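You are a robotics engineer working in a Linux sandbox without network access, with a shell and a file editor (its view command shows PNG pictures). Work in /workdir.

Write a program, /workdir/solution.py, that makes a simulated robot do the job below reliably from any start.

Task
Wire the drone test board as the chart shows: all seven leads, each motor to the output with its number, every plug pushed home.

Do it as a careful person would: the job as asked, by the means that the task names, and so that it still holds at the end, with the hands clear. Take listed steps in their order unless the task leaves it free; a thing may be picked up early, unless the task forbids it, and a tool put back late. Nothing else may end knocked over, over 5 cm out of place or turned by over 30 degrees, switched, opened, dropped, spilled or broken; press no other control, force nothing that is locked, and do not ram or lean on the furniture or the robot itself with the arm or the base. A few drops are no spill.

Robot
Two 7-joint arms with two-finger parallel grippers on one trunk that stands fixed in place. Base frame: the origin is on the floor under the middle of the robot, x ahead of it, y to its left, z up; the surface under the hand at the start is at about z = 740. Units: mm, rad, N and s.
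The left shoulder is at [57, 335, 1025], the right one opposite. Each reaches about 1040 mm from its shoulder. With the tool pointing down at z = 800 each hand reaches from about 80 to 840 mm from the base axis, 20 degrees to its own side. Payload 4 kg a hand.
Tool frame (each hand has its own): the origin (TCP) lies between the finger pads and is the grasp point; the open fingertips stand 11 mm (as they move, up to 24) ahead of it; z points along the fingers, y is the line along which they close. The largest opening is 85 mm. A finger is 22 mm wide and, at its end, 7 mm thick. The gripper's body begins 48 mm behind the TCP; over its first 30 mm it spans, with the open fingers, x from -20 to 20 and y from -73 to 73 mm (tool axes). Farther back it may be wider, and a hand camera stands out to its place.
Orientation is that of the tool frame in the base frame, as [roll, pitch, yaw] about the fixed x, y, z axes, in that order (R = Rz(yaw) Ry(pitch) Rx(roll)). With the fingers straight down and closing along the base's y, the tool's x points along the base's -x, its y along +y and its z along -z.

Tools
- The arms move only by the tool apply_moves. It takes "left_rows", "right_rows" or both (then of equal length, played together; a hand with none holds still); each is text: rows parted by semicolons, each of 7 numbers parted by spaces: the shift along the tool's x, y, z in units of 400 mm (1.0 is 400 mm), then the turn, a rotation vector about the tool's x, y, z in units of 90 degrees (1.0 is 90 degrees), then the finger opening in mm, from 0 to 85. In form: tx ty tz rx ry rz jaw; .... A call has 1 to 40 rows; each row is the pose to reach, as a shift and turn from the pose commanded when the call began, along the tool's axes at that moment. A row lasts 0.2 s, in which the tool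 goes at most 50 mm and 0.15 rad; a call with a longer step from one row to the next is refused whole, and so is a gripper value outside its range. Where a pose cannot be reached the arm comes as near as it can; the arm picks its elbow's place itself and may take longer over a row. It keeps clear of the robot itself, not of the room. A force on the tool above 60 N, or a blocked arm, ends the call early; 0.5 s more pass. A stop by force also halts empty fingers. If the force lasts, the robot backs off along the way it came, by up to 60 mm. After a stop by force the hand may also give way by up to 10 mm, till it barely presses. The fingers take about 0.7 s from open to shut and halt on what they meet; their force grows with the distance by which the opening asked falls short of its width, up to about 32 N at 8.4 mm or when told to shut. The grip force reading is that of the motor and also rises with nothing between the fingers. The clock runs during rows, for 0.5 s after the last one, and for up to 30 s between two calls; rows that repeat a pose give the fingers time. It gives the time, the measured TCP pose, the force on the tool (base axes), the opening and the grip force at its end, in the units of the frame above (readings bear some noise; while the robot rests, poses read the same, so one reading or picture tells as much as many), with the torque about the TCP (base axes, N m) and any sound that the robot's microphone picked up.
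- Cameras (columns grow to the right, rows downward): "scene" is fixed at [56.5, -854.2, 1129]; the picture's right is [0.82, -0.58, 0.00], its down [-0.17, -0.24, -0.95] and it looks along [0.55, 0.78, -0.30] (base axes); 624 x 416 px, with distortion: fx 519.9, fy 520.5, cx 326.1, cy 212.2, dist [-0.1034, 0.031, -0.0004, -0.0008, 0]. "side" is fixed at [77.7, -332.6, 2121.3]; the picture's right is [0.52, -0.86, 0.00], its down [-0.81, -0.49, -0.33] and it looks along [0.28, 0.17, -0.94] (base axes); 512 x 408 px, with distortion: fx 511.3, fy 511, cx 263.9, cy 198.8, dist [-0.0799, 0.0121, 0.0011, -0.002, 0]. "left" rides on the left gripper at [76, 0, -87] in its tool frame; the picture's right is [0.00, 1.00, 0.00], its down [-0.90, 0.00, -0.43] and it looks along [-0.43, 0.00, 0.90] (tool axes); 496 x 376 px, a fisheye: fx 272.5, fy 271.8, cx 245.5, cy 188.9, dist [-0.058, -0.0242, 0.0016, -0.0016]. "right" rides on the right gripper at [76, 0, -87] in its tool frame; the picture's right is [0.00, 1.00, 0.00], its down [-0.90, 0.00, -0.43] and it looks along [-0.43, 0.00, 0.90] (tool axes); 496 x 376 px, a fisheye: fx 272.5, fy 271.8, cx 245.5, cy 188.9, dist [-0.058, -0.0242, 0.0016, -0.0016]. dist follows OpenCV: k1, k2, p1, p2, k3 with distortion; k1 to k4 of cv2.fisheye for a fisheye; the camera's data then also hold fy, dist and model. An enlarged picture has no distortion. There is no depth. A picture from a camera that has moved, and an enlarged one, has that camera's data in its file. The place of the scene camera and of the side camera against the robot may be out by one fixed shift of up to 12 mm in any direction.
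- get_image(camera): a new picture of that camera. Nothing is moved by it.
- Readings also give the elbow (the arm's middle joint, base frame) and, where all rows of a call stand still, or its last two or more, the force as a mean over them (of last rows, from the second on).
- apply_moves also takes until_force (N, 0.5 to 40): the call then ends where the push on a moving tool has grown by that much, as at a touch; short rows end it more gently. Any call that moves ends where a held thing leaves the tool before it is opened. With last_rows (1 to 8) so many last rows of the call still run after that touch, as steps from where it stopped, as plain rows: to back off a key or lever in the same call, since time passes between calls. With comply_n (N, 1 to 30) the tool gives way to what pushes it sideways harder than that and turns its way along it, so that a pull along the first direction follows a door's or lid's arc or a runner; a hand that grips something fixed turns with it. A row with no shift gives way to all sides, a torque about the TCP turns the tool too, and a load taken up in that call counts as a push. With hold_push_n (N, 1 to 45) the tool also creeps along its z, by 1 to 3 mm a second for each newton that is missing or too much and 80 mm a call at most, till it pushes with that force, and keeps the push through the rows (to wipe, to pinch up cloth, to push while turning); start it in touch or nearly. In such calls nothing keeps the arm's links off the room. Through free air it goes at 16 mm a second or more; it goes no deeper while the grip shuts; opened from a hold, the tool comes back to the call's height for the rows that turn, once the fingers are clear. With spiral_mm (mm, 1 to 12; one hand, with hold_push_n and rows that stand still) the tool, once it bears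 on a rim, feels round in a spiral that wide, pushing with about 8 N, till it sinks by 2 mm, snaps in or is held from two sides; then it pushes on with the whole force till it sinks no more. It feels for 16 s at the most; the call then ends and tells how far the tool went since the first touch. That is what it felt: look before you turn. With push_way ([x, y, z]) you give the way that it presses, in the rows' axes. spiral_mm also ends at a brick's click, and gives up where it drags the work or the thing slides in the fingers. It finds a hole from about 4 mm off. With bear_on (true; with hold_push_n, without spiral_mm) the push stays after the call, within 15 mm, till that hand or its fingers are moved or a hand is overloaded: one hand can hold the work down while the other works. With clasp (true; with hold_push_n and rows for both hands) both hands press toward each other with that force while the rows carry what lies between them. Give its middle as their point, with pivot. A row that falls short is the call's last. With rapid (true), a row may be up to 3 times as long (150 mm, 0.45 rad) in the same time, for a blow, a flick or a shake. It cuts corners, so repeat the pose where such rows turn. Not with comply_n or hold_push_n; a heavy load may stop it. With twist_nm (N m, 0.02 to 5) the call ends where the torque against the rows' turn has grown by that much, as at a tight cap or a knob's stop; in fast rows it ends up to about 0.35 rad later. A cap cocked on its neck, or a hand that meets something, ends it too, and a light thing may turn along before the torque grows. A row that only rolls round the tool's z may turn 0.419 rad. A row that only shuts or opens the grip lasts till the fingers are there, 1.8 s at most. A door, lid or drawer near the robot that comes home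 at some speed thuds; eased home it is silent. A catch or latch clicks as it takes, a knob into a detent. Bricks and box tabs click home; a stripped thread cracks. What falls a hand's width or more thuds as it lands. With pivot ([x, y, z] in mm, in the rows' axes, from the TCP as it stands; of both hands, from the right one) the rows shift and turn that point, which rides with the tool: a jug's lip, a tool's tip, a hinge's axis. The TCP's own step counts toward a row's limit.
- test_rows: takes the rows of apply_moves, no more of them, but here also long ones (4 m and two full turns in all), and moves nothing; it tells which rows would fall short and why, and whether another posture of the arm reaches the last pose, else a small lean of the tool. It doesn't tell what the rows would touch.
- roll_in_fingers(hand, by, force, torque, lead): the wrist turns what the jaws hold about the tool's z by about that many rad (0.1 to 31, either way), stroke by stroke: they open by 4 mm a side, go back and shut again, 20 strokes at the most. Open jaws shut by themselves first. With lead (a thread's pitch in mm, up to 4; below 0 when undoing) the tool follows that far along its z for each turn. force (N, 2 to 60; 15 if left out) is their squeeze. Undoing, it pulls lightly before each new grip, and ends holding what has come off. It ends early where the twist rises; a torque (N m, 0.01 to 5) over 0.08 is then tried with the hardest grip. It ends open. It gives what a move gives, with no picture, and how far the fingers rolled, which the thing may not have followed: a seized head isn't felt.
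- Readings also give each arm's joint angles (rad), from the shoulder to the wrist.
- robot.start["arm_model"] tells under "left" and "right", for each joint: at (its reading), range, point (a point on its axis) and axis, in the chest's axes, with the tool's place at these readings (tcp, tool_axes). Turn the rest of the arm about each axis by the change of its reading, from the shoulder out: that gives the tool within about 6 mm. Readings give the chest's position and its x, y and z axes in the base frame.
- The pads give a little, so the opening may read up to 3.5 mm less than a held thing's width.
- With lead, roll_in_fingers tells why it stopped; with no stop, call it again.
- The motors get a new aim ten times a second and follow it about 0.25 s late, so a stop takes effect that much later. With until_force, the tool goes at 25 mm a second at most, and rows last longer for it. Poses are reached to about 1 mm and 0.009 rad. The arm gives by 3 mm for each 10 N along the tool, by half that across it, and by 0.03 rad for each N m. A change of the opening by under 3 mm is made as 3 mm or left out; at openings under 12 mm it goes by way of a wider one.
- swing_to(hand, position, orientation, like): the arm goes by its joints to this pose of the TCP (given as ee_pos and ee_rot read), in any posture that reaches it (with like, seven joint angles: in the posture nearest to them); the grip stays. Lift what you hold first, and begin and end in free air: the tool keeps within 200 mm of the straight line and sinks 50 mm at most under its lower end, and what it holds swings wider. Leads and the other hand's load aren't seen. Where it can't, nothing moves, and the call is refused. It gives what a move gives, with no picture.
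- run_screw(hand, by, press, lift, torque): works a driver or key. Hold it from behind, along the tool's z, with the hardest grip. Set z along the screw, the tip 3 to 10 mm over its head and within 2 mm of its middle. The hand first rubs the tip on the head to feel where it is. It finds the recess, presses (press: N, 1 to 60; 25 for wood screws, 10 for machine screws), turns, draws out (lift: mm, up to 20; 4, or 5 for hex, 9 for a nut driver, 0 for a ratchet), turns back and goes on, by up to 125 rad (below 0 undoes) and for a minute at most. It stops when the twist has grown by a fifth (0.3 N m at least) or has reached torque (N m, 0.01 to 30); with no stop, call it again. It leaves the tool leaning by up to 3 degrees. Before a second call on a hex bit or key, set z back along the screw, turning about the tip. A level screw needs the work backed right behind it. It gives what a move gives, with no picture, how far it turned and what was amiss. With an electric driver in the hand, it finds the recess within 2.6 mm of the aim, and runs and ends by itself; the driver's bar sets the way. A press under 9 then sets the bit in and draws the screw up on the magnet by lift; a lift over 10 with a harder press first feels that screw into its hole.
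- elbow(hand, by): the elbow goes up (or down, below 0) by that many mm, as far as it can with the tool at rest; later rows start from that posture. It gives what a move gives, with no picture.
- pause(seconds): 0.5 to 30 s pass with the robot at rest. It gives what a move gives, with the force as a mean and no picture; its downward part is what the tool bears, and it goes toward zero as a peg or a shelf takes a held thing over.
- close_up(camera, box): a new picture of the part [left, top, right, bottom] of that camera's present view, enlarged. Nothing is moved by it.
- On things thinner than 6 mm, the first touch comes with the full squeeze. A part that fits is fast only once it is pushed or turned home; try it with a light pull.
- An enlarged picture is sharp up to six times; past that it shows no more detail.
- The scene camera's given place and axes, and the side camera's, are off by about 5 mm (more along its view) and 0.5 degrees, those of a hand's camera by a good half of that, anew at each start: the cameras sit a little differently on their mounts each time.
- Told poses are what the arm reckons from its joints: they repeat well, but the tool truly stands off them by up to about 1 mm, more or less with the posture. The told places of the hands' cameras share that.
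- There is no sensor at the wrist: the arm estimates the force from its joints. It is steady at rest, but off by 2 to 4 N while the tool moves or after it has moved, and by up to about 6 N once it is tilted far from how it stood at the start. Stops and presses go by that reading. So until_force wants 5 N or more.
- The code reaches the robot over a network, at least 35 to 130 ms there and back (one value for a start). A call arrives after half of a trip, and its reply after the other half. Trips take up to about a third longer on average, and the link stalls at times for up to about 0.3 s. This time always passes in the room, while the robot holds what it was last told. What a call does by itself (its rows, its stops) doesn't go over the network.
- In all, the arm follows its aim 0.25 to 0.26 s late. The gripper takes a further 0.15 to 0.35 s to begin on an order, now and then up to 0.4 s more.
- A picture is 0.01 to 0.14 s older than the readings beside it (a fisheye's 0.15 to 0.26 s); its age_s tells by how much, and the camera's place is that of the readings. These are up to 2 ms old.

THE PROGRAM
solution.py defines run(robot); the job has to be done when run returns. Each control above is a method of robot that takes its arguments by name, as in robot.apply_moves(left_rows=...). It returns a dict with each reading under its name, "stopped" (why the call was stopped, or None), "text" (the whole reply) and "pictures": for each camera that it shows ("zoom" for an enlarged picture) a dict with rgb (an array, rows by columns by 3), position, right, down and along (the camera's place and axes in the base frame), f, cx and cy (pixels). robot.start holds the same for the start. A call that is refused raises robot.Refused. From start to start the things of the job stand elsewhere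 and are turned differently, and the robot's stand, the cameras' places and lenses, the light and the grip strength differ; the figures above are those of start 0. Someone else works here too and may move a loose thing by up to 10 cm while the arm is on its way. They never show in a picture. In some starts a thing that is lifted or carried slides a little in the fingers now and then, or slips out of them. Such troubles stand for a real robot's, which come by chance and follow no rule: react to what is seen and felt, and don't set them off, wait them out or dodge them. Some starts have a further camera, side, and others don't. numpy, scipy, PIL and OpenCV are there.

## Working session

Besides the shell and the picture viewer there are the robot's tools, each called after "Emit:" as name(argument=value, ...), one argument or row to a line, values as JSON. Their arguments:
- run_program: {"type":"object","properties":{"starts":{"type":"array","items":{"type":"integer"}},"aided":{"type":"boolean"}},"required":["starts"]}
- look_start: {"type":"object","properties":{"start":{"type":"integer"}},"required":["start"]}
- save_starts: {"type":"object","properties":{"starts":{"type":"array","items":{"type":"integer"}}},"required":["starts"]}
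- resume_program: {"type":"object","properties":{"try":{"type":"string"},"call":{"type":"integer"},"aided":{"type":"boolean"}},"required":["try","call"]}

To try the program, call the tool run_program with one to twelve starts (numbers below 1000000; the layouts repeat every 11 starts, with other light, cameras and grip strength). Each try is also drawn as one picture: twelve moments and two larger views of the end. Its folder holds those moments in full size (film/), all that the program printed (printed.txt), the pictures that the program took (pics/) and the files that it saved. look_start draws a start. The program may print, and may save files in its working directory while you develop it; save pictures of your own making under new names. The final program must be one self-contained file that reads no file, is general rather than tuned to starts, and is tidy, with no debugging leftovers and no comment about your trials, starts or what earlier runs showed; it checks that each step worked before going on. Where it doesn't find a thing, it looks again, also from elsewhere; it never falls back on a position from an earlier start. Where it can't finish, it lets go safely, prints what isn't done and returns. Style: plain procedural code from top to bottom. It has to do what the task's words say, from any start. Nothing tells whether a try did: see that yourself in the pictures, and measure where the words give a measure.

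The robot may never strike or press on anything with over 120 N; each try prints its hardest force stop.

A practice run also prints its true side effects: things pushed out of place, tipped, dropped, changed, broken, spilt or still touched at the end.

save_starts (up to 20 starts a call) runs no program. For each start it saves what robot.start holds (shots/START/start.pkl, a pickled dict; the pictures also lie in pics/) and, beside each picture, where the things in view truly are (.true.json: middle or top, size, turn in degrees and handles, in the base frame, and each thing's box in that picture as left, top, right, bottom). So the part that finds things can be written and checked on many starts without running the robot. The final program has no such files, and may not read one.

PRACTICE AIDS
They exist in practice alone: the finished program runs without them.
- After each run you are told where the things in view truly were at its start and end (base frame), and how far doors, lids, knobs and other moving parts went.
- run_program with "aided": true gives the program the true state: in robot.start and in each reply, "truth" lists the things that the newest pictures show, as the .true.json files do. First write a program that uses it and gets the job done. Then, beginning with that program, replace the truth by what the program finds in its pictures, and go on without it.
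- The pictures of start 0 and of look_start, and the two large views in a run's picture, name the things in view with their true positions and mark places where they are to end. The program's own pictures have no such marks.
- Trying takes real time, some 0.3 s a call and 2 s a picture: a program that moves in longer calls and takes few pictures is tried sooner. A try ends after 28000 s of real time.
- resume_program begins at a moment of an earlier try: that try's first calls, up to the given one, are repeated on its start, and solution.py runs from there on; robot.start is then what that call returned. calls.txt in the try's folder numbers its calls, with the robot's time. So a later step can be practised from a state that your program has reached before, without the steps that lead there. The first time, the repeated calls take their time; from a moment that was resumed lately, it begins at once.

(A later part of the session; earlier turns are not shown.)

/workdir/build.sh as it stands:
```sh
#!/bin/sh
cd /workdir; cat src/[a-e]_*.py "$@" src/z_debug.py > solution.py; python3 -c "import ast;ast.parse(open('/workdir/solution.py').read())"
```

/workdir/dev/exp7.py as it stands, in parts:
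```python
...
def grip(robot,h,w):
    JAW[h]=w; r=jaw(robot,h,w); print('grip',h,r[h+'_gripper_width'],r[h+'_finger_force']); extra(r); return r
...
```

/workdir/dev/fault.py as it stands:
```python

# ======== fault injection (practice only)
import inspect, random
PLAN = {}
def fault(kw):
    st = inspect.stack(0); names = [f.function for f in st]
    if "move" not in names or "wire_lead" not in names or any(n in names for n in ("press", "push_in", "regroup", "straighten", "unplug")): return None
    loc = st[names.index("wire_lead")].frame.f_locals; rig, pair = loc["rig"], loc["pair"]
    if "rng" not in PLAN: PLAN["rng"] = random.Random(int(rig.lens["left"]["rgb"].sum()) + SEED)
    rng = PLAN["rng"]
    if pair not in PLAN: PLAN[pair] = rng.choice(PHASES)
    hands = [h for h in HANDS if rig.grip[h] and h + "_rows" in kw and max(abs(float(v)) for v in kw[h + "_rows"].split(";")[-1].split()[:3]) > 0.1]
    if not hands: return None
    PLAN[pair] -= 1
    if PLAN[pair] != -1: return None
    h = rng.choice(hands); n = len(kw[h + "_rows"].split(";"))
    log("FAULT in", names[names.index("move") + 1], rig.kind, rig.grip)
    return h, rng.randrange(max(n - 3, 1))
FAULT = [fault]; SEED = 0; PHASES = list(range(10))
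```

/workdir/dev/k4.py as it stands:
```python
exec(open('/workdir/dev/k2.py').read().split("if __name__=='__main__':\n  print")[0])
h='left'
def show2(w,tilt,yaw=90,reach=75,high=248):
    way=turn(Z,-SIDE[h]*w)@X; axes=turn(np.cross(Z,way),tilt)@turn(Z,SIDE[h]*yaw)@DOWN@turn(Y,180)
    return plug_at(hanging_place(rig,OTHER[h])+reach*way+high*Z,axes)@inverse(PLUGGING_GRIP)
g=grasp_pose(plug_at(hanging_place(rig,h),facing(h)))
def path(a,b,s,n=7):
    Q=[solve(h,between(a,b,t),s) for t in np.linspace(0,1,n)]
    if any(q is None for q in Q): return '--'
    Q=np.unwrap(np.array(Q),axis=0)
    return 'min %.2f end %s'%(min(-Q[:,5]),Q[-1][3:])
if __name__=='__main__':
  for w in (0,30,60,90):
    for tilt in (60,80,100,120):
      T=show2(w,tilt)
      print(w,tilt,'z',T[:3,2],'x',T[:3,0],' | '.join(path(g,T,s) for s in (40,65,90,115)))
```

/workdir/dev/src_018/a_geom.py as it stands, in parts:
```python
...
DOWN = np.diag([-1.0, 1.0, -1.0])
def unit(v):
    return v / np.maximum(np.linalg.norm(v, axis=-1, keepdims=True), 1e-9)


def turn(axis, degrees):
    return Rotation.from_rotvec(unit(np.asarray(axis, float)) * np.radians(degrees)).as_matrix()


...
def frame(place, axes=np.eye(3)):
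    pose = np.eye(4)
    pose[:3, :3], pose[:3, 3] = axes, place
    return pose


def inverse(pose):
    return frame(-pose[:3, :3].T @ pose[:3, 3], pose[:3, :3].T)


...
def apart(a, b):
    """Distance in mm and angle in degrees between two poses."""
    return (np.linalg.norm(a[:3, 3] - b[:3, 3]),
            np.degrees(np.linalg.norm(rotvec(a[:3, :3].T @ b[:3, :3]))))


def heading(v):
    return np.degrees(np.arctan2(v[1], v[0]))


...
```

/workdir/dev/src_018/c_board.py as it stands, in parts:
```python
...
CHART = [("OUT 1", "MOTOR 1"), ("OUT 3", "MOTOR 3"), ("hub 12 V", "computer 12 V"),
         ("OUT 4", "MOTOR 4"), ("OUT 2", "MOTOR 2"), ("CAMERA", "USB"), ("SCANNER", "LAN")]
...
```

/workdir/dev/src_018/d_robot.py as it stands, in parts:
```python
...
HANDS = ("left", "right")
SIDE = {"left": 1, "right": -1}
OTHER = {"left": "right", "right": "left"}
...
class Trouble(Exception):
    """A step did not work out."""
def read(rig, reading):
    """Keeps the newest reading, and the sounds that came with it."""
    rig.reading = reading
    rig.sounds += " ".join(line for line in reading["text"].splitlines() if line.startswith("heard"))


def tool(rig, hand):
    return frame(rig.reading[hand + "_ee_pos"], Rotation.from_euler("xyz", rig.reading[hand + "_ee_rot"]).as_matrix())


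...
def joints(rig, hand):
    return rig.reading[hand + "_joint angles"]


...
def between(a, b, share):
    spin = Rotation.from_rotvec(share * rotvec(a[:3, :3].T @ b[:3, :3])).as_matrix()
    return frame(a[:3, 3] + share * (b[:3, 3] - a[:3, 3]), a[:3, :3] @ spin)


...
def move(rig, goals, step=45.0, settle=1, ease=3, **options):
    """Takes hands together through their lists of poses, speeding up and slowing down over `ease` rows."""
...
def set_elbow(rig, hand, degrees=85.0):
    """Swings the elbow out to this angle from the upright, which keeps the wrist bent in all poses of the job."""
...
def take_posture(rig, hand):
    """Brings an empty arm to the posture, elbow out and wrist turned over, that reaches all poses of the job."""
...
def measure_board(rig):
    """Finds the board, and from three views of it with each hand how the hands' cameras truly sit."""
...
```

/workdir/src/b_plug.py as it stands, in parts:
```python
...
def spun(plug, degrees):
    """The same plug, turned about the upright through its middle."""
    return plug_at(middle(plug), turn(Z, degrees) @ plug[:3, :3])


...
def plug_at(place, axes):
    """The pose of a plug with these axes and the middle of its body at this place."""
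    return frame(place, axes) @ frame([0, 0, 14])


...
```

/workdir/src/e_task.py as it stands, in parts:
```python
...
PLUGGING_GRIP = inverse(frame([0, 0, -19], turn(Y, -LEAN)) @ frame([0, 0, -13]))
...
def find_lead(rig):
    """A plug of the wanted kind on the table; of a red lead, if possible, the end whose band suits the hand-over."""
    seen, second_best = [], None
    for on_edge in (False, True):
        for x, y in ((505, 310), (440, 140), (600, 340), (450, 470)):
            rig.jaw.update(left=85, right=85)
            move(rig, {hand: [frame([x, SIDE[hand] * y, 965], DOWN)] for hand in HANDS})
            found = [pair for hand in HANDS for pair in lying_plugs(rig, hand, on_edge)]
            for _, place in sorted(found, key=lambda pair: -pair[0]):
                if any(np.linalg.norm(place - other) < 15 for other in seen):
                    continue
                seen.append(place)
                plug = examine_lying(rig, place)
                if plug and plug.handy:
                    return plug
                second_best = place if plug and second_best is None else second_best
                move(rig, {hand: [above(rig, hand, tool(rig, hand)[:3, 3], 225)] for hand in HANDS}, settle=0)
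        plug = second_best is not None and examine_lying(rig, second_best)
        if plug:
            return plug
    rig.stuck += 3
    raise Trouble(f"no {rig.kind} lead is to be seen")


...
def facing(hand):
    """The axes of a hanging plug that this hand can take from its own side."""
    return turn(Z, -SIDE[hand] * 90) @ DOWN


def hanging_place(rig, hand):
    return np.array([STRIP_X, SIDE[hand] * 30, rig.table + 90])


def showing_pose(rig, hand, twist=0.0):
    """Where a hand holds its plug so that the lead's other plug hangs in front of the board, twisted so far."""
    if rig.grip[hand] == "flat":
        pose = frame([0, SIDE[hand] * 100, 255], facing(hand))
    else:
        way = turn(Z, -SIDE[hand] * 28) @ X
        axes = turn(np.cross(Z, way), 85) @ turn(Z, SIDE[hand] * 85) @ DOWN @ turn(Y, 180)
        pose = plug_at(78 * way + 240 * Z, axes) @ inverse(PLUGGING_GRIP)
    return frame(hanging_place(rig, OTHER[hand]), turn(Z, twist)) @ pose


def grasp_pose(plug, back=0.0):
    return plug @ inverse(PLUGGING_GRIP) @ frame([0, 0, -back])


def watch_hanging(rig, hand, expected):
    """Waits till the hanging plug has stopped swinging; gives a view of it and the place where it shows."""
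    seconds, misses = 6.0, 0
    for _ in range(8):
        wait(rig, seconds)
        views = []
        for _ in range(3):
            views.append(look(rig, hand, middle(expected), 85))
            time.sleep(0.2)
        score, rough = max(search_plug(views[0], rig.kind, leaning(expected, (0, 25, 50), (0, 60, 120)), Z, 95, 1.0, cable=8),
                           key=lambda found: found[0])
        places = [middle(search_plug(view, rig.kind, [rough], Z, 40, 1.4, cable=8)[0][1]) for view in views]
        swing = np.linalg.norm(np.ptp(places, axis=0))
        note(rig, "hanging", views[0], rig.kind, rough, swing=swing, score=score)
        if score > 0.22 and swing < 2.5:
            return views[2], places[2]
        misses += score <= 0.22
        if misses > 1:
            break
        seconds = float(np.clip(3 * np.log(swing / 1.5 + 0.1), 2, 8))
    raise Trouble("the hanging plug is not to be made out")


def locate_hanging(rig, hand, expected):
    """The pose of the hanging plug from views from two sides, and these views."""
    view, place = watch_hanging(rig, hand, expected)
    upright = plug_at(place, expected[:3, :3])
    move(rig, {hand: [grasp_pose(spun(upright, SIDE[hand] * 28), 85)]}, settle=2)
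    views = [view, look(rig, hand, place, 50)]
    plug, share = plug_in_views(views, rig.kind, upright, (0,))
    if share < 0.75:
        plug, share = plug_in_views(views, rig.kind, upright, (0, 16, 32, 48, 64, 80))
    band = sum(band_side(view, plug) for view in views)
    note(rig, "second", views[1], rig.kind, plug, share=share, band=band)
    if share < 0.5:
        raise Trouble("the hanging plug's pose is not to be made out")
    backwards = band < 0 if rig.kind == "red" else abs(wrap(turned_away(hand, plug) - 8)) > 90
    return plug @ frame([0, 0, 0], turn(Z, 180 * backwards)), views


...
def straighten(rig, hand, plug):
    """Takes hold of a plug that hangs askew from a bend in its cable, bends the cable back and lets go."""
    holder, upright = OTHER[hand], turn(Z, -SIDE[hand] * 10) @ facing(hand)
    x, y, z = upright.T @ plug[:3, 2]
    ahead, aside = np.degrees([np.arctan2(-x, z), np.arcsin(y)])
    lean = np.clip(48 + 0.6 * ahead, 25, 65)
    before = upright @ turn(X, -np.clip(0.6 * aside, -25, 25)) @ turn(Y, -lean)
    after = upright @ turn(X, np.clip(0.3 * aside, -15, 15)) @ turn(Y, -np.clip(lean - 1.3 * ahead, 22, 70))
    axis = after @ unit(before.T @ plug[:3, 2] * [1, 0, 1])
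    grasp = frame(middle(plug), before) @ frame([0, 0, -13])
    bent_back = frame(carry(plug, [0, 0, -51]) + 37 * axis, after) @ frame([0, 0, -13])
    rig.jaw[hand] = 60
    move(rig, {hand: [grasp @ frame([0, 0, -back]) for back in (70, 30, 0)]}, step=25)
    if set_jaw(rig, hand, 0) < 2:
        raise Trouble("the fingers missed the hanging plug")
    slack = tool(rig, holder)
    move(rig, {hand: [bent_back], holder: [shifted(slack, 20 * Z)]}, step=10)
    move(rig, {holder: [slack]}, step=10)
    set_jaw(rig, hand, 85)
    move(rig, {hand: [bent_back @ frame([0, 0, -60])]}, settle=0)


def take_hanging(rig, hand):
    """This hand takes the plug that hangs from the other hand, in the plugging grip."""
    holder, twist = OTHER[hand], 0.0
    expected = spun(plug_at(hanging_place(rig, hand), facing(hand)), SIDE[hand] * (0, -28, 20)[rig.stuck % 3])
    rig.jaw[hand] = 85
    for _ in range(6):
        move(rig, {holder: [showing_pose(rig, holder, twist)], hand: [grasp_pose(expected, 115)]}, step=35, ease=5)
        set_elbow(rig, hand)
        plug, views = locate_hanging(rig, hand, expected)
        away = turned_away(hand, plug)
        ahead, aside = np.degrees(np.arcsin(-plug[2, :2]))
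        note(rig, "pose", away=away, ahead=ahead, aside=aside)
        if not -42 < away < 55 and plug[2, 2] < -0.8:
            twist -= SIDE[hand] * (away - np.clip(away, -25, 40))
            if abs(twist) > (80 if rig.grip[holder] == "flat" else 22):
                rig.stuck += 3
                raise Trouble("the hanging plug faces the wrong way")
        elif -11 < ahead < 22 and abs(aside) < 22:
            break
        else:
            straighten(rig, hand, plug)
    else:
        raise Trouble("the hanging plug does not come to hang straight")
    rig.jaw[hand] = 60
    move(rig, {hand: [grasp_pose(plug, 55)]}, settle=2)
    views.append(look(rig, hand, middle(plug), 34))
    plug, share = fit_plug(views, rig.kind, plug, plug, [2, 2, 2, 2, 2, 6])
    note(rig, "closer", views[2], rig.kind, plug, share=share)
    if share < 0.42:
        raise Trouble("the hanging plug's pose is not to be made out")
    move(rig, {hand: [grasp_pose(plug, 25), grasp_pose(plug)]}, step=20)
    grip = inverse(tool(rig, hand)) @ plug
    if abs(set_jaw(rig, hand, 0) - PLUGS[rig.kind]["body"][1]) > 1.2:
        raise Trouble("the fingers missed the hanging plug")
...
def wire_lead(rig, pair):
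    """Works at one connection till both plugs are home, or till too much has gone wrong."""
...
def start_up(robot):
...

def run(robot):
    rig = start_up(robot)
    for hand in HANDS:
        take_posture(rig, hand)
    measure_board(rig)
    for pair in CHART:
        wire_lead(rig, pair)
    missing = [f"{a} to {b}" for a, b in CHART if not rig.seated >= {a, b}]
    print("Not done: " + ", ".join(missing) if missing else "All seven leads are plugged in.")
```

```bash
cd /workdir && cut -c1-250 runs/019_start4/log.txt | grep -v " push \| above \| eased " | head -130
```

```text
  c3 t=511.5 apply  l [444.9  97.8 944.2] q=[ 1.9 -2.3 -1.   0.4] sw=73 F=[-0.6, -2.4, -1.0] w=84.6 | r [ 445.1  -69.8 1085.7] q=[ 1.2 -2.4 -1.7  0.4] sw=56 F=[-0.4, 1.3, -0.5] w=10.9
  c4 t=518.0 pause {'seconds': 6.0} 
n001 t=518.0 c=7 hanging black at [434.  -33.  830.1] axis [ 0.76  0.09 -0.64] yaw -94 swing=0.0 score=0.69
  c8 t=521.4 apply  l [409.5  16.3 917.1] q=[ 2.1 -2.2 -0.3 -0.4] sw=30 F=[-0.4, -2.4, -1.3] w=84.6
n002 t=521.4 c=9 second black at [435.1 -17.7 838.3] axis [ 0.72 -0.14 -0.68] yaw 27 TRUE [-0.7  0.2 -1.6] tilt 47/47 share=0.84 band=0.02
t=521.4 c=9 pose away=-63.33 ahead=-29.03 aside=-32.98
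  c10 t=530.4 apply  l [433.5  -7.6 846.3] q=[ 2.2 -2.   0.5  0.5] sw=22 F=[-0.8, -2.0, -0.4] w=60.1
  c11 t=532.0 apply  l [433.5  -7.5 846.3] q=[ 2.2 -2.   0.5  0.5] sw=22 F=[-0.8, -1.9, -0.4] w=16.8
  c12 t=534.8 apply  l [403.7  -1.3 838. ] q=[ 1.8 -0.9  0.9 -1. ] sw=10 F=[2.9, -2.7, 4.4] w=16.8 | r [ 445.   -69.5 1103.5] q=[ 1.2 -2.4 -1.8  0.4] sw=56 F=[-0.8, 1.2, -4.6] w=10.9
  c13 t=536.4 apply  r [ 444.9  -69.8 1087.4] q=[ 1.2 -2.4 -1.7  0.4] sw=56 F=[0.8, 0.8, 0.6] w=10.9
  c14 t=538.0 apply  l [403.4  -1.6 836.2] q=[ 1.9 -1.   0.9 -1. ] sw=10 F=[1.0, -2.4, 0.5] w=85.0
  c15 t=539.3 apply  l [421.6  40.4 876. ] q=[ 1.8 -0.9  1.  -1.1] sw=8 F=[-1.4, -2.7, -1.4] w=85.0
  c16 t=541.5 apply  l [444.4  97.8 943.8] q=[ 1.9 -0.7  0.9 -1.3] sw=2 F=[-0.5, -2.8, -1.2] w=85.0 | r [ 445.1  -69.9 1084.6] q=[ 1.2 -2.4 -1.7  0.4] sw=56 F=[-0.3, 1.7, -1.1] w=10.9
  c17 t=546.0 elbow {'hand': 'left', 'by': -238.93092459130975} l [444.7  97.5 942.9] q=[ 1.9 -1.4  2.  -0.7] sw=-79 F=[-1.4, -1.1, -0.4] w=85.0
     >> left hand out of reach, approached as far as the arm can: row 1
  c18 t=552.6 pause {'seconds': 6.0} 
n003 t=552.6 c=21 hanging black at [436.   -4.  830.1] axis [ 0.18 -0.38 -0.91] yaw -33 swing=0.0 score=0.8
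  c22 t=555.9 apply  l [412.   41.7 918.7] q=[ 2.2 -1.6  1.7 -1.2] sw=-78 F=[0.5, -0.1, -1.8] w=85.0
n004 t=555.9 c=23 second black at [435.7 -26.4 815.4] axis [ 0.28 -0.1  -0.95] yaw -150 TRUE [ 0.4 -0.2 -0.6] tilt 17/17 share=0.72 band=-0.02
t=555.9 c=23 pose away=-59.94 ahead=-10.98 aside=-13.2
  c24 t=564.2 apply  l [444.7  97.7 943.7] q=[ 2.  -1.3  1.7 -0.8] sw=-59 F=[-1.5, -3.2, -1.3] w=85.0 | r [ 502.6  -51.9 1084.5] q=[ 1.  -2.2 -1.9  1.1] sw=67 F=[-1.4, 1.2, -0.5] w=11.3
  c25 t=565.8 elbow {'hand': 'left', 'by': -110.73612214295362} l [444.7  97.8 943.5] q=[ 2.  -1.4  2.  -0.7] sw=-79 F=[0.0, -1.9, -0.4] w=85.0
     >> left hand out of reach, approached as far as the arm can: row 1
  c26 t=572.4 pause {'seconds': 6.0} 
n005 t=572.4 c=29 hanging black at [464.    2.  830.1] axis [ 0.  0. -1.] yaw -90 swing=0.0 score=0.44
  c30 t=575.8 apply  l [441.2  43.5 918.7] q=[ 2.2 -1.6  1.7 -1.2] sw=-77 F=[-0.7, -0.8, -0.8] w=85.0
n006 t=575.8 c=31 second black at [468.3 -23.3 814.7] axis [ 0.28  0.08 -0.96] yaw -110 TRUE [ 1.2 -0.6 -1.3] tilt 17/17 share=0.85 band=-0.01
t=575.8 c=31 pose away=-20.46 ahead=-9.62 aside=-13.61
  c32 t=578.9 apply  l [461.9   6.1 880.1] q=[ 1.9 -1.6  1.7 -0.6] sw=-77 F=[-1.3, -1.3, -0.5] w=60.5
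n007 t=578.9 c=33 closer black at [468.3 -22.6 815.3] axis [ 0.28  0.09 -0.96] yaw -113 TRUE [ 0.4 -0.5 -0.8] tilt 17/17 share=0.82
  c34 t=580.8 apply  l [465.8 -17.8 831.8] q=[ 1.9 -1.7  1.7 -0.6] sw=-78 F=[-0.7, -0.5, 1.2] w=60.1
  c35 t=582.5 apply  l [465.8 -17.7 831.9] q=[ 1.9 -1.7  1.7 -0.6] sw=-78 F=[-0.8, -0.4, 1.2] w=12.9
n008 t=582.5 c=36 held black at [468.8 -22.6 815.9] axis [ 0.28  0.09 -0.96] yaw -113 TRUE [ 0.3 -0.9 -1.3] tilt 17/17 share=0.79 moved=[ 0.   0.9 -0.  -0.2  0.   0. ] grip=[ 0.2  0.9  0.  -0.2 -0.2  0. ]
  c37 t=584.0 elbow {'hand': 'left', 'by': -81.53943682314515} l [466.7 -17.7 831.5] q=[ 1.9 -1.8  1.9 -0.6] sw=-93 F=[0.4, -1.7, -0.5] w=12.9
  c38 t=587.5 apply  l [ 501.8  -53.9 1071.9] q=[ 2.3 -2.5  1.8  0.8] sw=-64 F=[-0.7, -0.9, -2.5] w=12.9 | r [ 450.9 -140.5  890.3] q=[ 1.8 -2.2 -1.3  0.3] sw=57 F=[0.3, 1.4, 0.6] w=10.9
  c39 t=589.1 apply  r [ 451.1 -140.7  890.5] q=[ 1.8 -2.2 -1.3  0.3] sw=57 F=[0.3, 0.0, -0.2] w=60.5
  c40 t=590.5 apply  r [ 449.1 -190.5  930.2] q=[ 1.8 -2.3 -1.3  0.4] sw=57 F=[0.3, 1.0, -2.3] w=60.5
  c41 t=592.8 apply  l [ 503.2  -53.3 1071.5] q=[ 2.3 -2.5  1.8  0.9] sw=-57 F=[-1.7, -2.9, -0.5] w=12.9 | r [446.1 -97.8 943.3] q=[ 1.9 -2.3 -1.   0.4] sw=73 F=[-0.2, -1.1, -1.1] w=85.0
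  c42 t=594.1 elbow {'hand': 'right', 'by': -55.000623565188086} r [445.3 -97.2 943.3] q=[ 1.9 -2.1 -1.1  0.3] sw=86 F=[0.5, 0.5, -1.5] w=85.0
  c43 t=600.6 pause {'seconds': 6.0} 
n009 t=600.6 c=46 hanging black at [455.  -49.  830.1] axis [ 0.    0.42 -0.91] yaw -148 TRUE [ 1.4 -0.4  4. ] tilt 2/25 swing=0.0 score=0.59
  c47 t=603.8 apply  r [429.1 -90.6 918. ] q=[ 2.2 -1.9 -0.6 -0.5] sw=56 F=[0.3, -0.1, -1.8] w=85.0
n010 t=603.8 c=48 second black at [455.1 -44.1 825.8] axis [ 0.04  0.02 -1.  ] yaw -168 TRUE [ 0.4  2.  -1.2] tilt 2/2 share=0.88 band=0.02
t=603.8 c=48 pose away=77.7 ahead=2.27 aside=-0.93
t=603.8 c=48 TROUBLE the hanging plug faces the wrong way grip={'left': 'good', 'right': None} stuck=3
  c49 t=605.6 pause {'seconds': 1} 
  c50 t=607.0 apply  r [ 413.7 -118.8  990.4] q=[ 2.1 -2.1 -0.8 -0.3] sw=62 F=[0.2, 0.3, -3.0] w=85.0
  c51 t=609.8 apply  r [ 506.2 -309.4  964.2] q=[ 1.6 -2.4 -1.4 -0.7] sw=48 F=[-0.6, 1.0, -1.1] w=85.0
  c52 t=614.9 apply  l [ 531.1  387.7 1076.1] q=[ 2.3 -1.6  1.1  1. ] sw=-94 F=[-0.5, -1.6, 0.1] w=12.9
  c53 t=623.5 pause {'seconds': 8} 
  c54 t=628.6 apply  l [710.9 472.9 765.5] q=[ 2.  -2.6  1.   1.1] sw=-96 F=[-1.1, 0.9, 2.3] w=12.9
  c55 t=629.8 apply  l [710.8 472.9 765.6] q=[ 2.  -2.6  1.   1.1] sw=-96 F=[-1.2, 0.9, 2.4] w=34.7
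  c56 t=632.0 apply  l [665.5 450.8 991. ] q=[ 2.1 -2.   1.1  1.1] sw=-90 F=[-0.4, -0.7, -0.8] w=34.7
  c57 t=641.6 swing {'hand': 'left', 'position': [450, 280, 950]} l [449.8 279.7 949.7] q=[ 1.8 -2.2 -1.5 -1.1] sw=68 F=[1.0, 0.5, -2.0] w=34.7
  c58 t=643.0 apply  l [505.  310.4 964.9] q=[ 1.6 -2.2 -1.6 -0.9] sw=71 F=[-1.9, -1.4, -0.8] w=34.7
  c59 t=644.4 apply  l [505.2 310.1 965.3] q=[ 1.6 -2.1 -1.6 -0.9] sw=71 F=[-1.8, -0.1, -0.6] w=85.0 | r [ 505.2 -310.   964.3] q=[ 1.6 -2.4 -1.4 -0.7] sw=48 F=[1.1, 0.7, -0.8] w=85.0
n011 t=644.4 c=60 survey None found=[(0.25, 507.0, 384.0), (0.23, 652.0, 454.0), (0.21, 666.0, 171.0), (0.21, 353.0, 586.0), (0.21, 666.0, 446.0), (0.21, 656.0, 169.0), (0.16, 699.0, 450.0), (0.16, 701.0, 168.0), (0.16, 678.0, 491.0)]
n012 t=644.4 c=61 survey None found=[(0.25, 654.0, -459.0), (0.21, 596.0, -188.0), (0.17, 701.0, -454.0), (0.17, 651.0, -158.0), (0.16, 681.0, -499.0)]
  c62 t=647.1 apply  l [506.7 383.5 965.6] q=[ 1.6 -2.1 -1.6 -0.8] sw=73 F=[-0.6, -2.5, -0.7] w=35.1 | r [ 505.6 -310.   965.2] q=[ 1.6 -2.4 -1.4 -0.7] sw=48 F=[0.4, 0.9, -1.3] w=85.0
  c63 t=649.1 apply  l [507.1 383.6 844.8] q=[ 1.8 -1.9 -1.4 -0.9] sw=74 F=[0.5, -0.7, 0.1] w=35.1
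n013 t=649.1 c=64 lying black at [509.2 391.5 744.9] axis [-0.65 -0.76  0.02] yaw 50 TRUE [ 1.1 -0.2 -0.4] tilt 90/89 merits=[1.09 1.09 0.98 0.79 0.64 0.64] edge=False band=0.01
  c65 t=652.1 apply  l [509.6 391.6 784. ] q=[ 1.8 -1.9 -1.3 -1.7] sw=66 F=[0.1, -0.7, 1.0] w=25.4
  c66 t=653.7 apply {'until_force': 8} l [508.5 391.5 768.3] q=[ 1.8 -1.9 -1.2 -1.8] sw=65 F=[-0.3, -0.4, 1.1] w=25.4
  c67 t=655.0 apply  l [508.6 391.9 768.8] q=[ 1.8 -1.9 -1.2 -1.7] sw=65 F=[0.2, -0.3, 0.2] w=13.3
  c68 t=658.0 apply  l [ 555.1  445.4 1093.5] q=[ 1.1 -2.3 -1.8 -1.2] sw=65 F=[0.0, -0.3, -0.9] w=13.3
  c69 t=659.6 apply  l [ 449.4  389.6 1089.2] q=[ 1.5 -2.4 -1.7 -1.4] sw=58 F=[0.2, 0.0, -1.2] w=13.3
  c70 t=664.1 apply  l [ 450.4  390.  1090.3] q=[ 1.5 -2.4 -1.8  0.9] sw=68 F=[0.4, -1.1, -0.8] w=13.3
  c71 t=668.1 apply  l [ 445.3   70.1 1084.5] q=[ 1.3 -2.4 -1.7  0.4] sw=55 F=[-0.4, 1.2, -0.6] w=13.3 | r [443.8 -97.8 942.6] q=[ 1.9 -2.2 -1.1  0.3] sw=81 F=[-0.3, -0.5, -1.1] w=85.0
  c72 t=674.6 pause {'seconds': 6.0} 
n014 t=674.6 c=75 hanging black at [440.   -8.  830.1] axis [ 0.    0.77 -0.64] yaw -222 swing=0.0 score=0.41
  c76 t=677.8 apply  r [416.3 -54.  918.2] q=[ 2.2 -2.  -0.5 -0.5] sw=43 F=[1.1, 0.4, -1.8] w=85.0
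n015 t=677.8 c=77 second black at [441.9  18.5 815.7] axis [-0.18  0.2  -0.96] yaw -193 TRUE [ 0.3  1.4 -1.6] tilt 15/15 share=0.82 band=-0.01
t=677.8 c=77 pose away=-77.39 ahead=12.32 aside=9.03
  c78 t=681.1 apply  l [ 524.3   30.7 1084.9] q=[ 0.9 -2.2 -1.9  1.4] sw=67 F=[-0.9, 0.2, 0.2] w=13.3 | r [444.9 -98.4 944. ] q=[ 1.9 -2.2 -1.   0.4] sw=75 F=[-0.6, 1.6, -1.5] w=85.0
  c79 t=687.6 pause {'seconds': 6.0} 
n016 t=687.6 c=82 hanging black at [468.  -22.  830.1] axis [ 0.    0.77 -0.64] yaw -222 swing=0.0 score=0.54
  c83 t=690.9 apply  r [444.2 -67.1 917.8] q=[ 2.1 -2.1 -0.5 -0.4] sw=44 F=[0.5, 1.0, -1.7] w=85.0
n017 t=690.9 c=84 second black at [472.8   3.1 815.1] axis [ 0.01  0.24 -0.97] yaw -240 TRUE [ 1.8  2.  -3.6] tilt 15/14 share=0.68 band=0.02
t=690.9 c=84 pose away=-29.58 ahead=11.57 aside=7.5
  c85 t=698.2 apply  r [490.  -42.  868.2] q=[ 1.6 -2.2 -1.1  1.1] sw=92 F=[-0.7, 0.9, 0.1] w=60.5
n018 t=698.2 c=86 closer black at [472.4   1.4 816.6] axis [ 0.02  0.25 -0.97] yaw -246 TRUE [ 1.   0.9 -1.7] tilt 15/15 share=0.61
  c87 t=700.1 apply  r [474.8  -8.2 830.9] q=[ 1.7 -2.1 -1.   1. ] sw=90 F=[-0.5, 1.0, -0.4] w=60.5
  c88 t=701.9 apply  r [474.8  -8.2 830.9] q=[ 1.7 -2.1 -1.   1. ] sw=90 F=[-0.5, 1.0, -0.6] w=12.9
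n019 t=701.9 c=89 held black at [472.    0.6 817.7] axis [ 0.02  0.26 -0.97] yaw -245 TRUE [ 1.1 -0.5 -0.5] tilt 15/15 share=0.9 moved=[-0.   1.1 -1.4  0.3 -0.   0. ] grip=[ 0.5  1.1 -1.2  0.3 -0.2  0. ]
  c90 t=705.8 apply  l [449.5 140.9 889.7] q=[ 1.8 -2.3 -1.2  0.3] sw=50 F=[0.4, 0.1, 1.3] w=13.3 | r [ 504.1   53.4 1071.6] q=[ 2.3 -0.4 -0.9  0.5] sw=89 F=[-0.3, 1.8, -3.9] w=13.3
  c91 t=707.3 apply  l [449.6 140.9 889.9] q=[ 1.8 -2.3 -1.2  0.3] sw=50 F=[0.2, 0.3, 1.1] w=60.1
  c92 t=708.7 apply  l [450.6 189.6 930.7] q=[ 1.8 -2.3 -1.3  0.4] sw=51 F=[-1.2, -3.0, -1.2] w=60.1
  c93 t=711.0 apply  l [445.2  98.  943.2] q=[ 1.9 -2.4 -0.9  0.5] sw=66 F=[-0.3, -0.3, -0.7] w=84.6 | r [ 502.9   53.7 1070.7] q=[ 2.3 -0.4 -0.9  0.5] sw=89 F=[-1.3, 2.5, -2.5] w=13.3
  c94 t=712.5 elbow {'hand': 'left', 'by': -83.81217072781263} l [445.2  97.9 942.9] q=[ 1.9 -2.1 -1.1  0.3] sw=85 F=[-0.1, -1.2, -0.9] w=84.6
  c95 t=719.0 pause {'seconds': 6.0} 
n020 t=719.0 c=98 hanging black at [457.   51.  830.1] axis [-0.18 -0.38 -0.91] yaw 33 TRUE [-0.7  0.5  0.9] tilt 5/25 swing=0.0 score=0.56
  c99 t=722.2 apply  l [431.5  99.  918.8] q=[ 2.2 -1.9 -0.7 -0.5] sw=61 F=[0.4, -2.3, -0.6] w=84.6
n021 t=722.2 c=100 second black at [458.1  48.4 826.5] axis [-0.07 -0.06 -1.  ] yaw -84 TRUE [ 2.6 -0.9 -2.6] tilt 5/6 share=0.87 band=0.01
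t=722.2 c=100 pose away=5.88 ahead=3.1 aside=4.6
  c101 t=724.5 apply  l [459.3  88.1 885.7] q=[ 1.9 -2.  -0.9  0.2] sw=82 F=[-1.8, -1.3, 0.2] w=60.1
n022 t=724.5 c=102 closer black at [457.6  49.7 827.8] axis [-0.07 -0.07 -1.  ] yaw -84 TRUE [ 1.4 -0.4 -1.3] tilt 5/6 share=0.77
  c103 t=726.3 apply  l [458.   57.3 843.8] q=[ 2.  -1.9 -0.8  0.1] sw=79 F=[-0.5, -0.6, -0.2] w=60.1
  c104 t=727.9 apply  l [458.   57.3 844.1] q=[ 1.9 -1.9 -0.8  0.1] sw=79 F=[-0.8, -1.7, -0.6] w=12.9
n023 t=727.9 c=105 held black at [458.2  49.8 828. ] axis [-0.06 -0.07 -1.  ] yaw -84 TRUE [ 1.2 -0.1 -1.1] tilt 5/5 share=0.75 moved=[ 0.   0.9  0.3 -0.2  0.  -0. ] grip=[ 0.2  0.9  0.7 -0.2 -0.3 -0. ]
  c106 t=734.2 apply  l [503.   88.5 979.5] q=[ 1.9 -2.  -1.  -1.6] sw=32 F=[-2.1, 0.2, -0.3] w=13.3 | r [503.5 -88.2 981.1] q=[ 1.9 -1.9 -1.1 -1.7] sw=39 F=[0.4, 1.6, -2.4] w=13.3
n024 t=734.2 c=107 held black at [509.8  89.2 962.9] axis [ 0. -0. -1.] yaw -0 TRUE [ 0.8 -1.2 -1.1] tilt 0/0 share=0.87 moved=[ 0.  -0.   0.1  0.2 -0.   0. ] grip=[ 0.3  0.9  0.8 -0.1 -0.3  0. ]
n025 t=734.2 c=108 held black at [507.9 -87.7 964.9] axis [ 0.01 -0.   -1.  ] yaw -0 TRUE [-0.1 -0.3 -0.1] tilt 1/0 share=0.87 moved=[-0.  -0.   1.1 -0.1 -0.  -0. ] grip=[ 0.5  1.  -0.2  0.3 -0.2 -0. ]
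  c109 t=736.5 apply  l [604.5 119.3 876.8] q=[ 1.8 -1.6 -0.9 -1.7] sw=37 F=[-1.2, -0.3, 1.3] w=13.3 | r [630.1 -50.6 860.2] q=[ 1.6 -1.6 -1.  -1.7] sw=47 F=[1.0, 1.6, -0.6] w=13.3
  c110 t=738.3 elbow {'hand': 'right', 'by': -130.8862376610172} r [630.3 -51.1 860. ] q=[ 1.6 -1.3 -1.5 -1.6] sw=79 F=[0.8, 2.0, -1.6] w=13.3
  c111 t=740.1 apply  r [629.7 -51.2 827.6] q=[ 1.6 -1.2 -1.5 -1.6] sw=78 F=[-1.0, 2.0, -1.6] w=13.3
n026 t=740.1 c=112 held black at [633.8 -50.7 811.2] axis [-0.01  0.   -1.  ] yaw -0 TRUE [-0.2 -0.3 -0.8] tilt 0/0 share=0.8 moved=[-0.   0.   0.  -0.1 -0.  -0. ] grip=[ 0.4  1.  -0.1  0.2 -0.3 -0. ]
n027 t=740.1 c=112 socket hub 12 V share=1.0 off=[-0.17  0.1  -0.07]
  c113 t=741.9 apply  r [630.1 -50.6 816.5] q=[ 1.7 -1.2 -1.5 -1.7] sw=78 F=[1.5, 1.5, -1.7] w=13.3
  c114 t=742.9 apply  r [631.8 -50.4 812.7] q=[ 1.7 -1.2 -1.5 -1.7] sw=78 F=[3.5, 3.1, 4.3] w=13.3
  c115 t=743.9 apply  r [632.2 -50.  810.7] q=[ 1.7 -1.2 -1.5 -1.7] sw=78 F=[0.9, 1.8, 9.1] w=13.3
  c116 t=744.8 apply  r [632.  -49.8 809.7] q=[ 1.7 -1.2 -1.5 -1.7] sw=78 F=[-1.4, -0.2, 13.7] w=13.3
  c117 t=745.8 apply  r [632.4 -50.3 805.5] q=[ 1.7 -1.2 -1.4 -1.7] sw=78 F=[0.3, 1.7, 13.8] w=13.3
     >> heard: snap
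  c118 t=746.8 apply  r [632.4 -50.3 805.5] q=[ 1.7 -1.2 -1.4 -1.7] sw=78 F=[1.1, 3.4, -1.1] w=12.9
  c119 t=747.9 apply  r [632.5 -51.4 805.8] q=[ 1.7 -1.2 -1.4 -1.7] sw=78 F=[0.7, 2.7, -1.9] w=26.9
  c120 t=749.7 apply  r [564.  -51.2 966.6] q=[ 1.7 -1.5 -1.6 -1.6] sw=78 F=[1.1, 1.3, -3.1] w=26.9
  c121 t=751.8 apply  r [ 504.  -310.5  965.3] q=[ 1.6 -2.1 -1.7 -1. ] sw=82 F=[1.0, 1.9, -0.7] w=26.9
t=751.8 c=121 seated hub 12 V 
  c122 t=753.8 apply  l [546.4 -50.3 860.8] q=[ 1.6 -1.7 -1.1 -1.8] sw=40 F=[-0.7, 0.8, -0.9] w=12.9
  c123 t=755.8 elbow {'hand': 'left', 'by': -151.29899529747118} l [546.4 -49.9 860.7] q=[ 1.6 -1.3 -1.6 -1.8] sw=77 F=[-0.7, -0.6, 0.5] w=12.9
  c124 t=757.6 apply  l [545.7 -50.4 828.9] q=[ 1.6 -1.3 -1.6 -1.8] sw=77 F=[-1.2, -0.4, 1.0] w=12.9
n028 t=757.6 c=125 held black at [552.4 -49.5 812.4] axis [ 0. -0. -1.] yaw -0 TRUE [ 1.4 -0.5 -0.6] tilt 0/0 share=0.81 moved=[-0.  -0.  -0.1  0.2 -0.   0. ] grip=[ 0.2  0.9  0.7  0.1 -0.3  0. ]
n029 t=757.6 c=125 socket computer 12 V share=1.0 off=[0.16 0.58 0.51]
  c126 t=759.4 apply  l [545.8 -50.1 818.7] q=[ 1.6 -1.2 -1.6 -1.9] sw=77 F=[-1.2, -1.0, 0.6] w=12.9
  c127 t=760.4 apply  l [547.1 -50.  812.9] q=[ 1.6 -1.2 -1.6 -1.9] sw=78 F=[-0.3, 0.6, 6.9] w=12.9
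  c128 t=761.4 apply  l [547.1 -50.  811.2] q=[ 1.6 -1.2 -1.6 -1.9] sw=77 F=[-3.3, 1.9, 11.0] w=12.9
  c129 t=762.3 apply  l [547.1 -49.6 810. ] q=[ 1.6 -1.2 -1.6 -1.9] sw=77 F=[-2.4, 1.2, 17.1] w=12.9
  c130 t=763.3 apply  l [547.2 -49.6 806. ] q=[ 1.6 -1.2 -1.6 -1.9] sw=77 F=[-4.3, 1.5, 18.6] w=12.9
     >> heard: snap
  c131 t=764.2 apply  l [547.3 -49.6 806. ] q=[ 1.6 -1.2 -1.6 -1.9] sw=77 F=[-2.4, 0.0, 4.2] w=12.9
```

```bash
cd /workdir && cat > dev/k10.py <<'E'
exec(open('/workdir/dev/k4.py').read().split("if __name__=='__main__':\n  for w")[0])
for w,yaw in ((28,85),(28,45),(28,125),(8,85),(48,85),(15,55),(15,115),(41,55),(41,115),(13,45),(13,125),(43,45),(43,125)):
    T=show2(w,85,yaw,78,240)
    P=T@PLUGGING_GRIP
    # hanging plug: bend the cable down about the horizontal axis
    way=unit(P[:3,2]*[1,1,0]); R=turn(np.cross(Z,way),95+0)@P[:3,:3]; R=turn(np.cross(P[:3,2],Z),85)@P[:3,:3]
    print(w,yaw,'toolz',T[:3,2],'hang heading %.0f'%heading(R[:,1]),R[:,2],' | '.join(path(g,T,s) for s in (65,95,120)))
E
python3 dev/k10.py
```

```text
[[-3.1 -2.2 -3.1  0.  -3.1 -2.  -3.1]
 [ 3.1  2.2  3.1  2.5  3.1  2.   3.1]]
28 85 toolz [ 0.5 -0.8 -0.1] hang heading 175 [ 0. -0.  1.] min 0.66 end [ 2.3 -0.1 -0.8 -0. ] | min 0.93 end [ 2.3 -0.5 -0.9  0.6] | min 1.18 end [ 2.3 -0.6 -1.2  1. ]
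28 45 toolz [ 0.5 -0.8  0.2] hang heading 135 [-0.  0.  1.] min 0.55 end [ 2.3  0.7 -1.1 -0.9] | min 0.83 end [ 2.3  0.4 -0.8 -0.3] | min 0.76 end [ 2.3  0.  -0.8  0.3]
28 125 toolz [ 0.7 -0.6 -0.4] hang heading -145 [ 0. -0.  1.] min 0.69 end [ 2.2 -0.9 -1.   1. ] | min 1.15 end [ 2.2 -0.9 -1.5  1.3] | min 1.55 end [ 2.2 -0.8 -1.8  1.6]
8 85 toolz [ 0.8 -0.6  0. ] hang heading 175 [ 0. -0.  1.] min 0.67 end [ 2.4 -0.  -1.5 -0.4] | min 1.15 end [ 2.4 -0.  -1.6  0.2] | min 1.55 end [ 2.4 -0.  -1.6  0.6]
48 85 toolz [ 0.3 -0.9 -0.3] hang heading 175 [ 0. -0.  1.] min 0.20 end [ 2.1 -0.5 -0.2  0.7] | min 0.61 end [ 2.1 -1.1 -0.6  1.5] | min 1.00 end [ 2.1 -1.1 -1.   1.7]
15 55 toolz [ 0.7 -0.7  0.3] hang heading 145 [-0.  0.  1.] min 0.59 end [ 2.4  0.5 -1.5 -0.7] | min 1.10 end [ 2.4  0.4 -1.3 -0.3] | min 1.17 end [ 2.4  0.3 -1.2  0.2]
15 115 toolz [ 0.7 -0.6 -0.3] hang heading -155 [0. 0. 1.] min 0.69 end [ 2.3 -0.6 -1.2  0.4] | min 1.15 end [ 2.3 -0.6 -1.5  0.8] | min 1.55 end [ 2.3 -0.6 -1.8  1.1]
41 55 toolz [ 0.3 -1.   0. ] hang heading 145 [ 0. -0.  1.] min 0.48 end [ 2.1  0.8 -0.5 -0.9] | min 0.37 end [ 2.1 -0.2 -0.4  0.3] | min 0.61 end [ 2.1 -0.8 -0.6  1.1]
41 115 toolz [ 0.5 -0.7 -0.4] hang heading -155 [-0. -0.  1.] min 0.69 end [ 2.1 -0.9 -0.7  1.2] | min 1.14 end [ 2.1 -1.  -1.1  1.5] | min 1.51 end [ 2.1 -0.9 -1.5  1.8]
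13 45 toolz [ 0.7 -0.6  0.4] hang heading 135 [-0.  0.  1.] min 0.57 end [ 2.3  0.6 -1.7 -0.9] | min 1.08 end [ 2.3  0.6 -1.4 -0.4] | min 1.18 end [ 2.3  0.6 -1.2 -0.1]
13 125 toolz [ 0.8 -0.5 -0.3] hang heading -145 [ 0. -0.  1.] min 0.69 end [ 2.2 -0.8 -1.3  0.5] | min 1.15 end [ 2.3 -0.7 -1.7  0.9] | min 1.55 end [ 2.3 -0.6 -2.   1.2]
43 45 toolz [ 0.3 -1.   0.1] hang heading 135 [ 0. -0.  1.] min 0.43 end [ 2.1  1.  -0.6 -1.2] | min 0.28 end [ 2.1  0.1 -0.3 -0. ] | min 0.47 end [ 2.1 -0.8 -0.5  1.1]
43 125 toolz [ 0.6 -0.7 -0.4] hang heading -145 [ 0. -0.  1.] min 0.69 end [ 2.1 -1.  -0.9  1.4] | min 1.15 end [ 2.1 -1.  -1.3  1.7] | min 1.55 end [ 2.1 -0.9 -1.7  1.9]
```

```bash
cd /workdir && sed -i 's/^for w,yaw in .*/for w,yaw in ((28,25),(28,50),(28,140),(28,160),(28,175)):/' dev/k10.py && python3 dev/k10.py
```

```text
[[-3.1 -2.2 -3.1  0.  -3.1 -2.  -3.1]
 [ 3.1  2.2  3.1  2.5  3.1  2.   3.1]]
28 25 toolz [ 0.5 -0.8  0.4] hang heading 115 [-0.  0.  1.] min 0.50 end [ 2.2  0.8 -1.3 -1.2] | min 0.95 end [ 2.2  0.8 -1.  -0.8] | min 0.74 end [ 2.2  0.5 -0.7 -0.3]
28 50 toolz [ 0.5 -0.8  0.2] hang heading 140 [-0.  0.  1.] min 0.56 end [ 2.3  0.6 -1.  -0.8] | min 0.82 end [ 2.3  0.3 -0.8 -0.2] | min 0.79 end [ 2.3 -0.1 -0.8  0.4]
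28 140 toolz [ 0.7 -0.5 -0.4] hang heading -130 [0. 0. 1.] min 0.69 end [ 2.1 -1.  -1.3  1.2] | min 1.15 end [ 2.1 -0.9 -1.7  1.5] | min 1.55 end [ 2.1 -0.7 -2.   1.8]
28 160 toolz [ 0.8 -0.4 -0.4] hang heading -110 [ 0. -0.  1.] min 0.69 end [ 2.  -1.1 -1.6  1.5] | min 1.15 end [ 2.  -0.9 -2.   1.8] | min 1.55 end [ 2.1 -0.5 -2.3  2.1]
28 175 toolz [ 0.9 -0.2 -0.4] hang heading -95 [0. 0. 1.] min 0.69 end [ 2.  -1.1 -1.8  1.7] | min 1.15 end [ 2.  -0.8 -2.2  2. ] | min 1.55 end [ 2.  -0.3 -2.4  2.4]
```

```bash
cd /workdir && python3 - <<'E'
s=open('src/e_task.py').read()
def rep(a,b):
    global s
    assert s.count(a)==1,(a,s.count(a)); s=s.replace(a,b)
rep('''    if rig.grip[hand] == "flat":
        pose = frame([0, SIDE[hand] * 100, 255], facing(hand))
    else:
        way = turn(Z, -SIDE[hand] * 28) @ X
        axes = turn(np.cross(Z, way), 85) @ turn(Z, SIDE[hand] * 85) @ DOWN @ turn(Y, 180)
        pose = plug_at(78 * way + 240 * Z, axes) @ inverse(PLUGGING_GRIP)
    return frame(hanging_place(rig, OTHER[hand]), turn(Z, twist)) @ pose
''','''    place = hanging_place(rig, OTHER[hand])
    if rig.grip[hand] == "flat":
        return frame(place, turn(Z, twist)) @ frame([0, SIDE[hand] * 100, 255], facing(hand))
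    way = turn(Z, -SIDE[hand] * 28) @ X
    axes = turn(np.cross(Z, way), 85) @ turn(Z, SIDE[hand] * 85 + twist) @ DOWN @ turn(Y, 180)
    return grasp_pose(plug_at(place + 78 * way + 240 * Z, axes))
''')
rep('''def watch_hanging(''','''def approach(rig, hand, pose):
    """Turns an empty hand round the hanging plug to a pose, in stages, with its elbow set anew before each."""
    start = tool(rig, hand)
    stages = int(apart(start, pose)[1] // 32) + 1
    for stage in range(1, stages + 1):
        if joints(rig, hand)[5] > 0:
            raise Trouble(f"the {hand} wrist has turned over")
        set_elbow(rig, hand, 88)
        move(rig, {hand: [between(start, pose, stage / stages)]}, settle=2 * (stage == stages))


def watch_hanging(''')
rep('''move(rig, {hand: [grasp_pose(spun(upright, SIDE[hand] * 28), 85)]}, settle=2)''','''approach(rig, hand, grasp_pose(spun(upright, SIDE[hand] * 28), 85))''')
rep('''    move(rig, {hand: [grasp @ frame([0, 0, -back]) for back in (70, 30, 0)]}, step=25)
''','''    approach(rig, hand, grasp @ frame([0, 0, -70]))
    set_elbow(rig, hand)
    move(rig, {hand: [grasp]}, step=25)
''')
rep('''    move(rig, {hand: [bent_back @ frame([0, 0, -60])]}, settle=0)
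''','''    move(rig, {hand: [bent_back @ frame([0, 0, -100])]}, settle=0)
    set_elbow(rig, hand)
''')
rep('''        set_elbow(rig, hand)
        plug, views = locate''','''        plug, views = locate''')
rep('np.clip(away, -25, 40))','np.clip(away, -27, 40))')
rep('(80 if rig.grip[holder] == "flat" else 22)','70')
rep('''    move(rig, {hand: [grasp_pose(plug, 55)]}, settle=2)
''','''    approach(rig, hand, grasp_pose(plug, 55))
''')
rep('''    seen, second_best = [], None
''','''    seen, second_best = [], None
    for hand in HANDS:
        set_elbow(rig, hand, 78)
''')
s=s[:s.index('def run(robot):')]+'''def run(robot):
    rig = start_up(robot)
    for _ in range(3):
        try:
            for hand in HANDS:
                take_posture(rig, hand)
            measure_board(rig)
            break
        except Trouble as trouble:
            print(trouble)
    for pair in CHART * 2 if rig.board is not None else []:
        wire_lead(rig, pair)
    missing = [f"{a} to {b}" for a, b in CHART if not rig.seated >= {a, b}]
    print("Not done: " + ", ".join(missing) if missing else "All seven leads are plugged in.")
'''
open('src/e_task.py','w').write(s)
E
./build.sh dev/fault.py
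```

```text
(no output)
```

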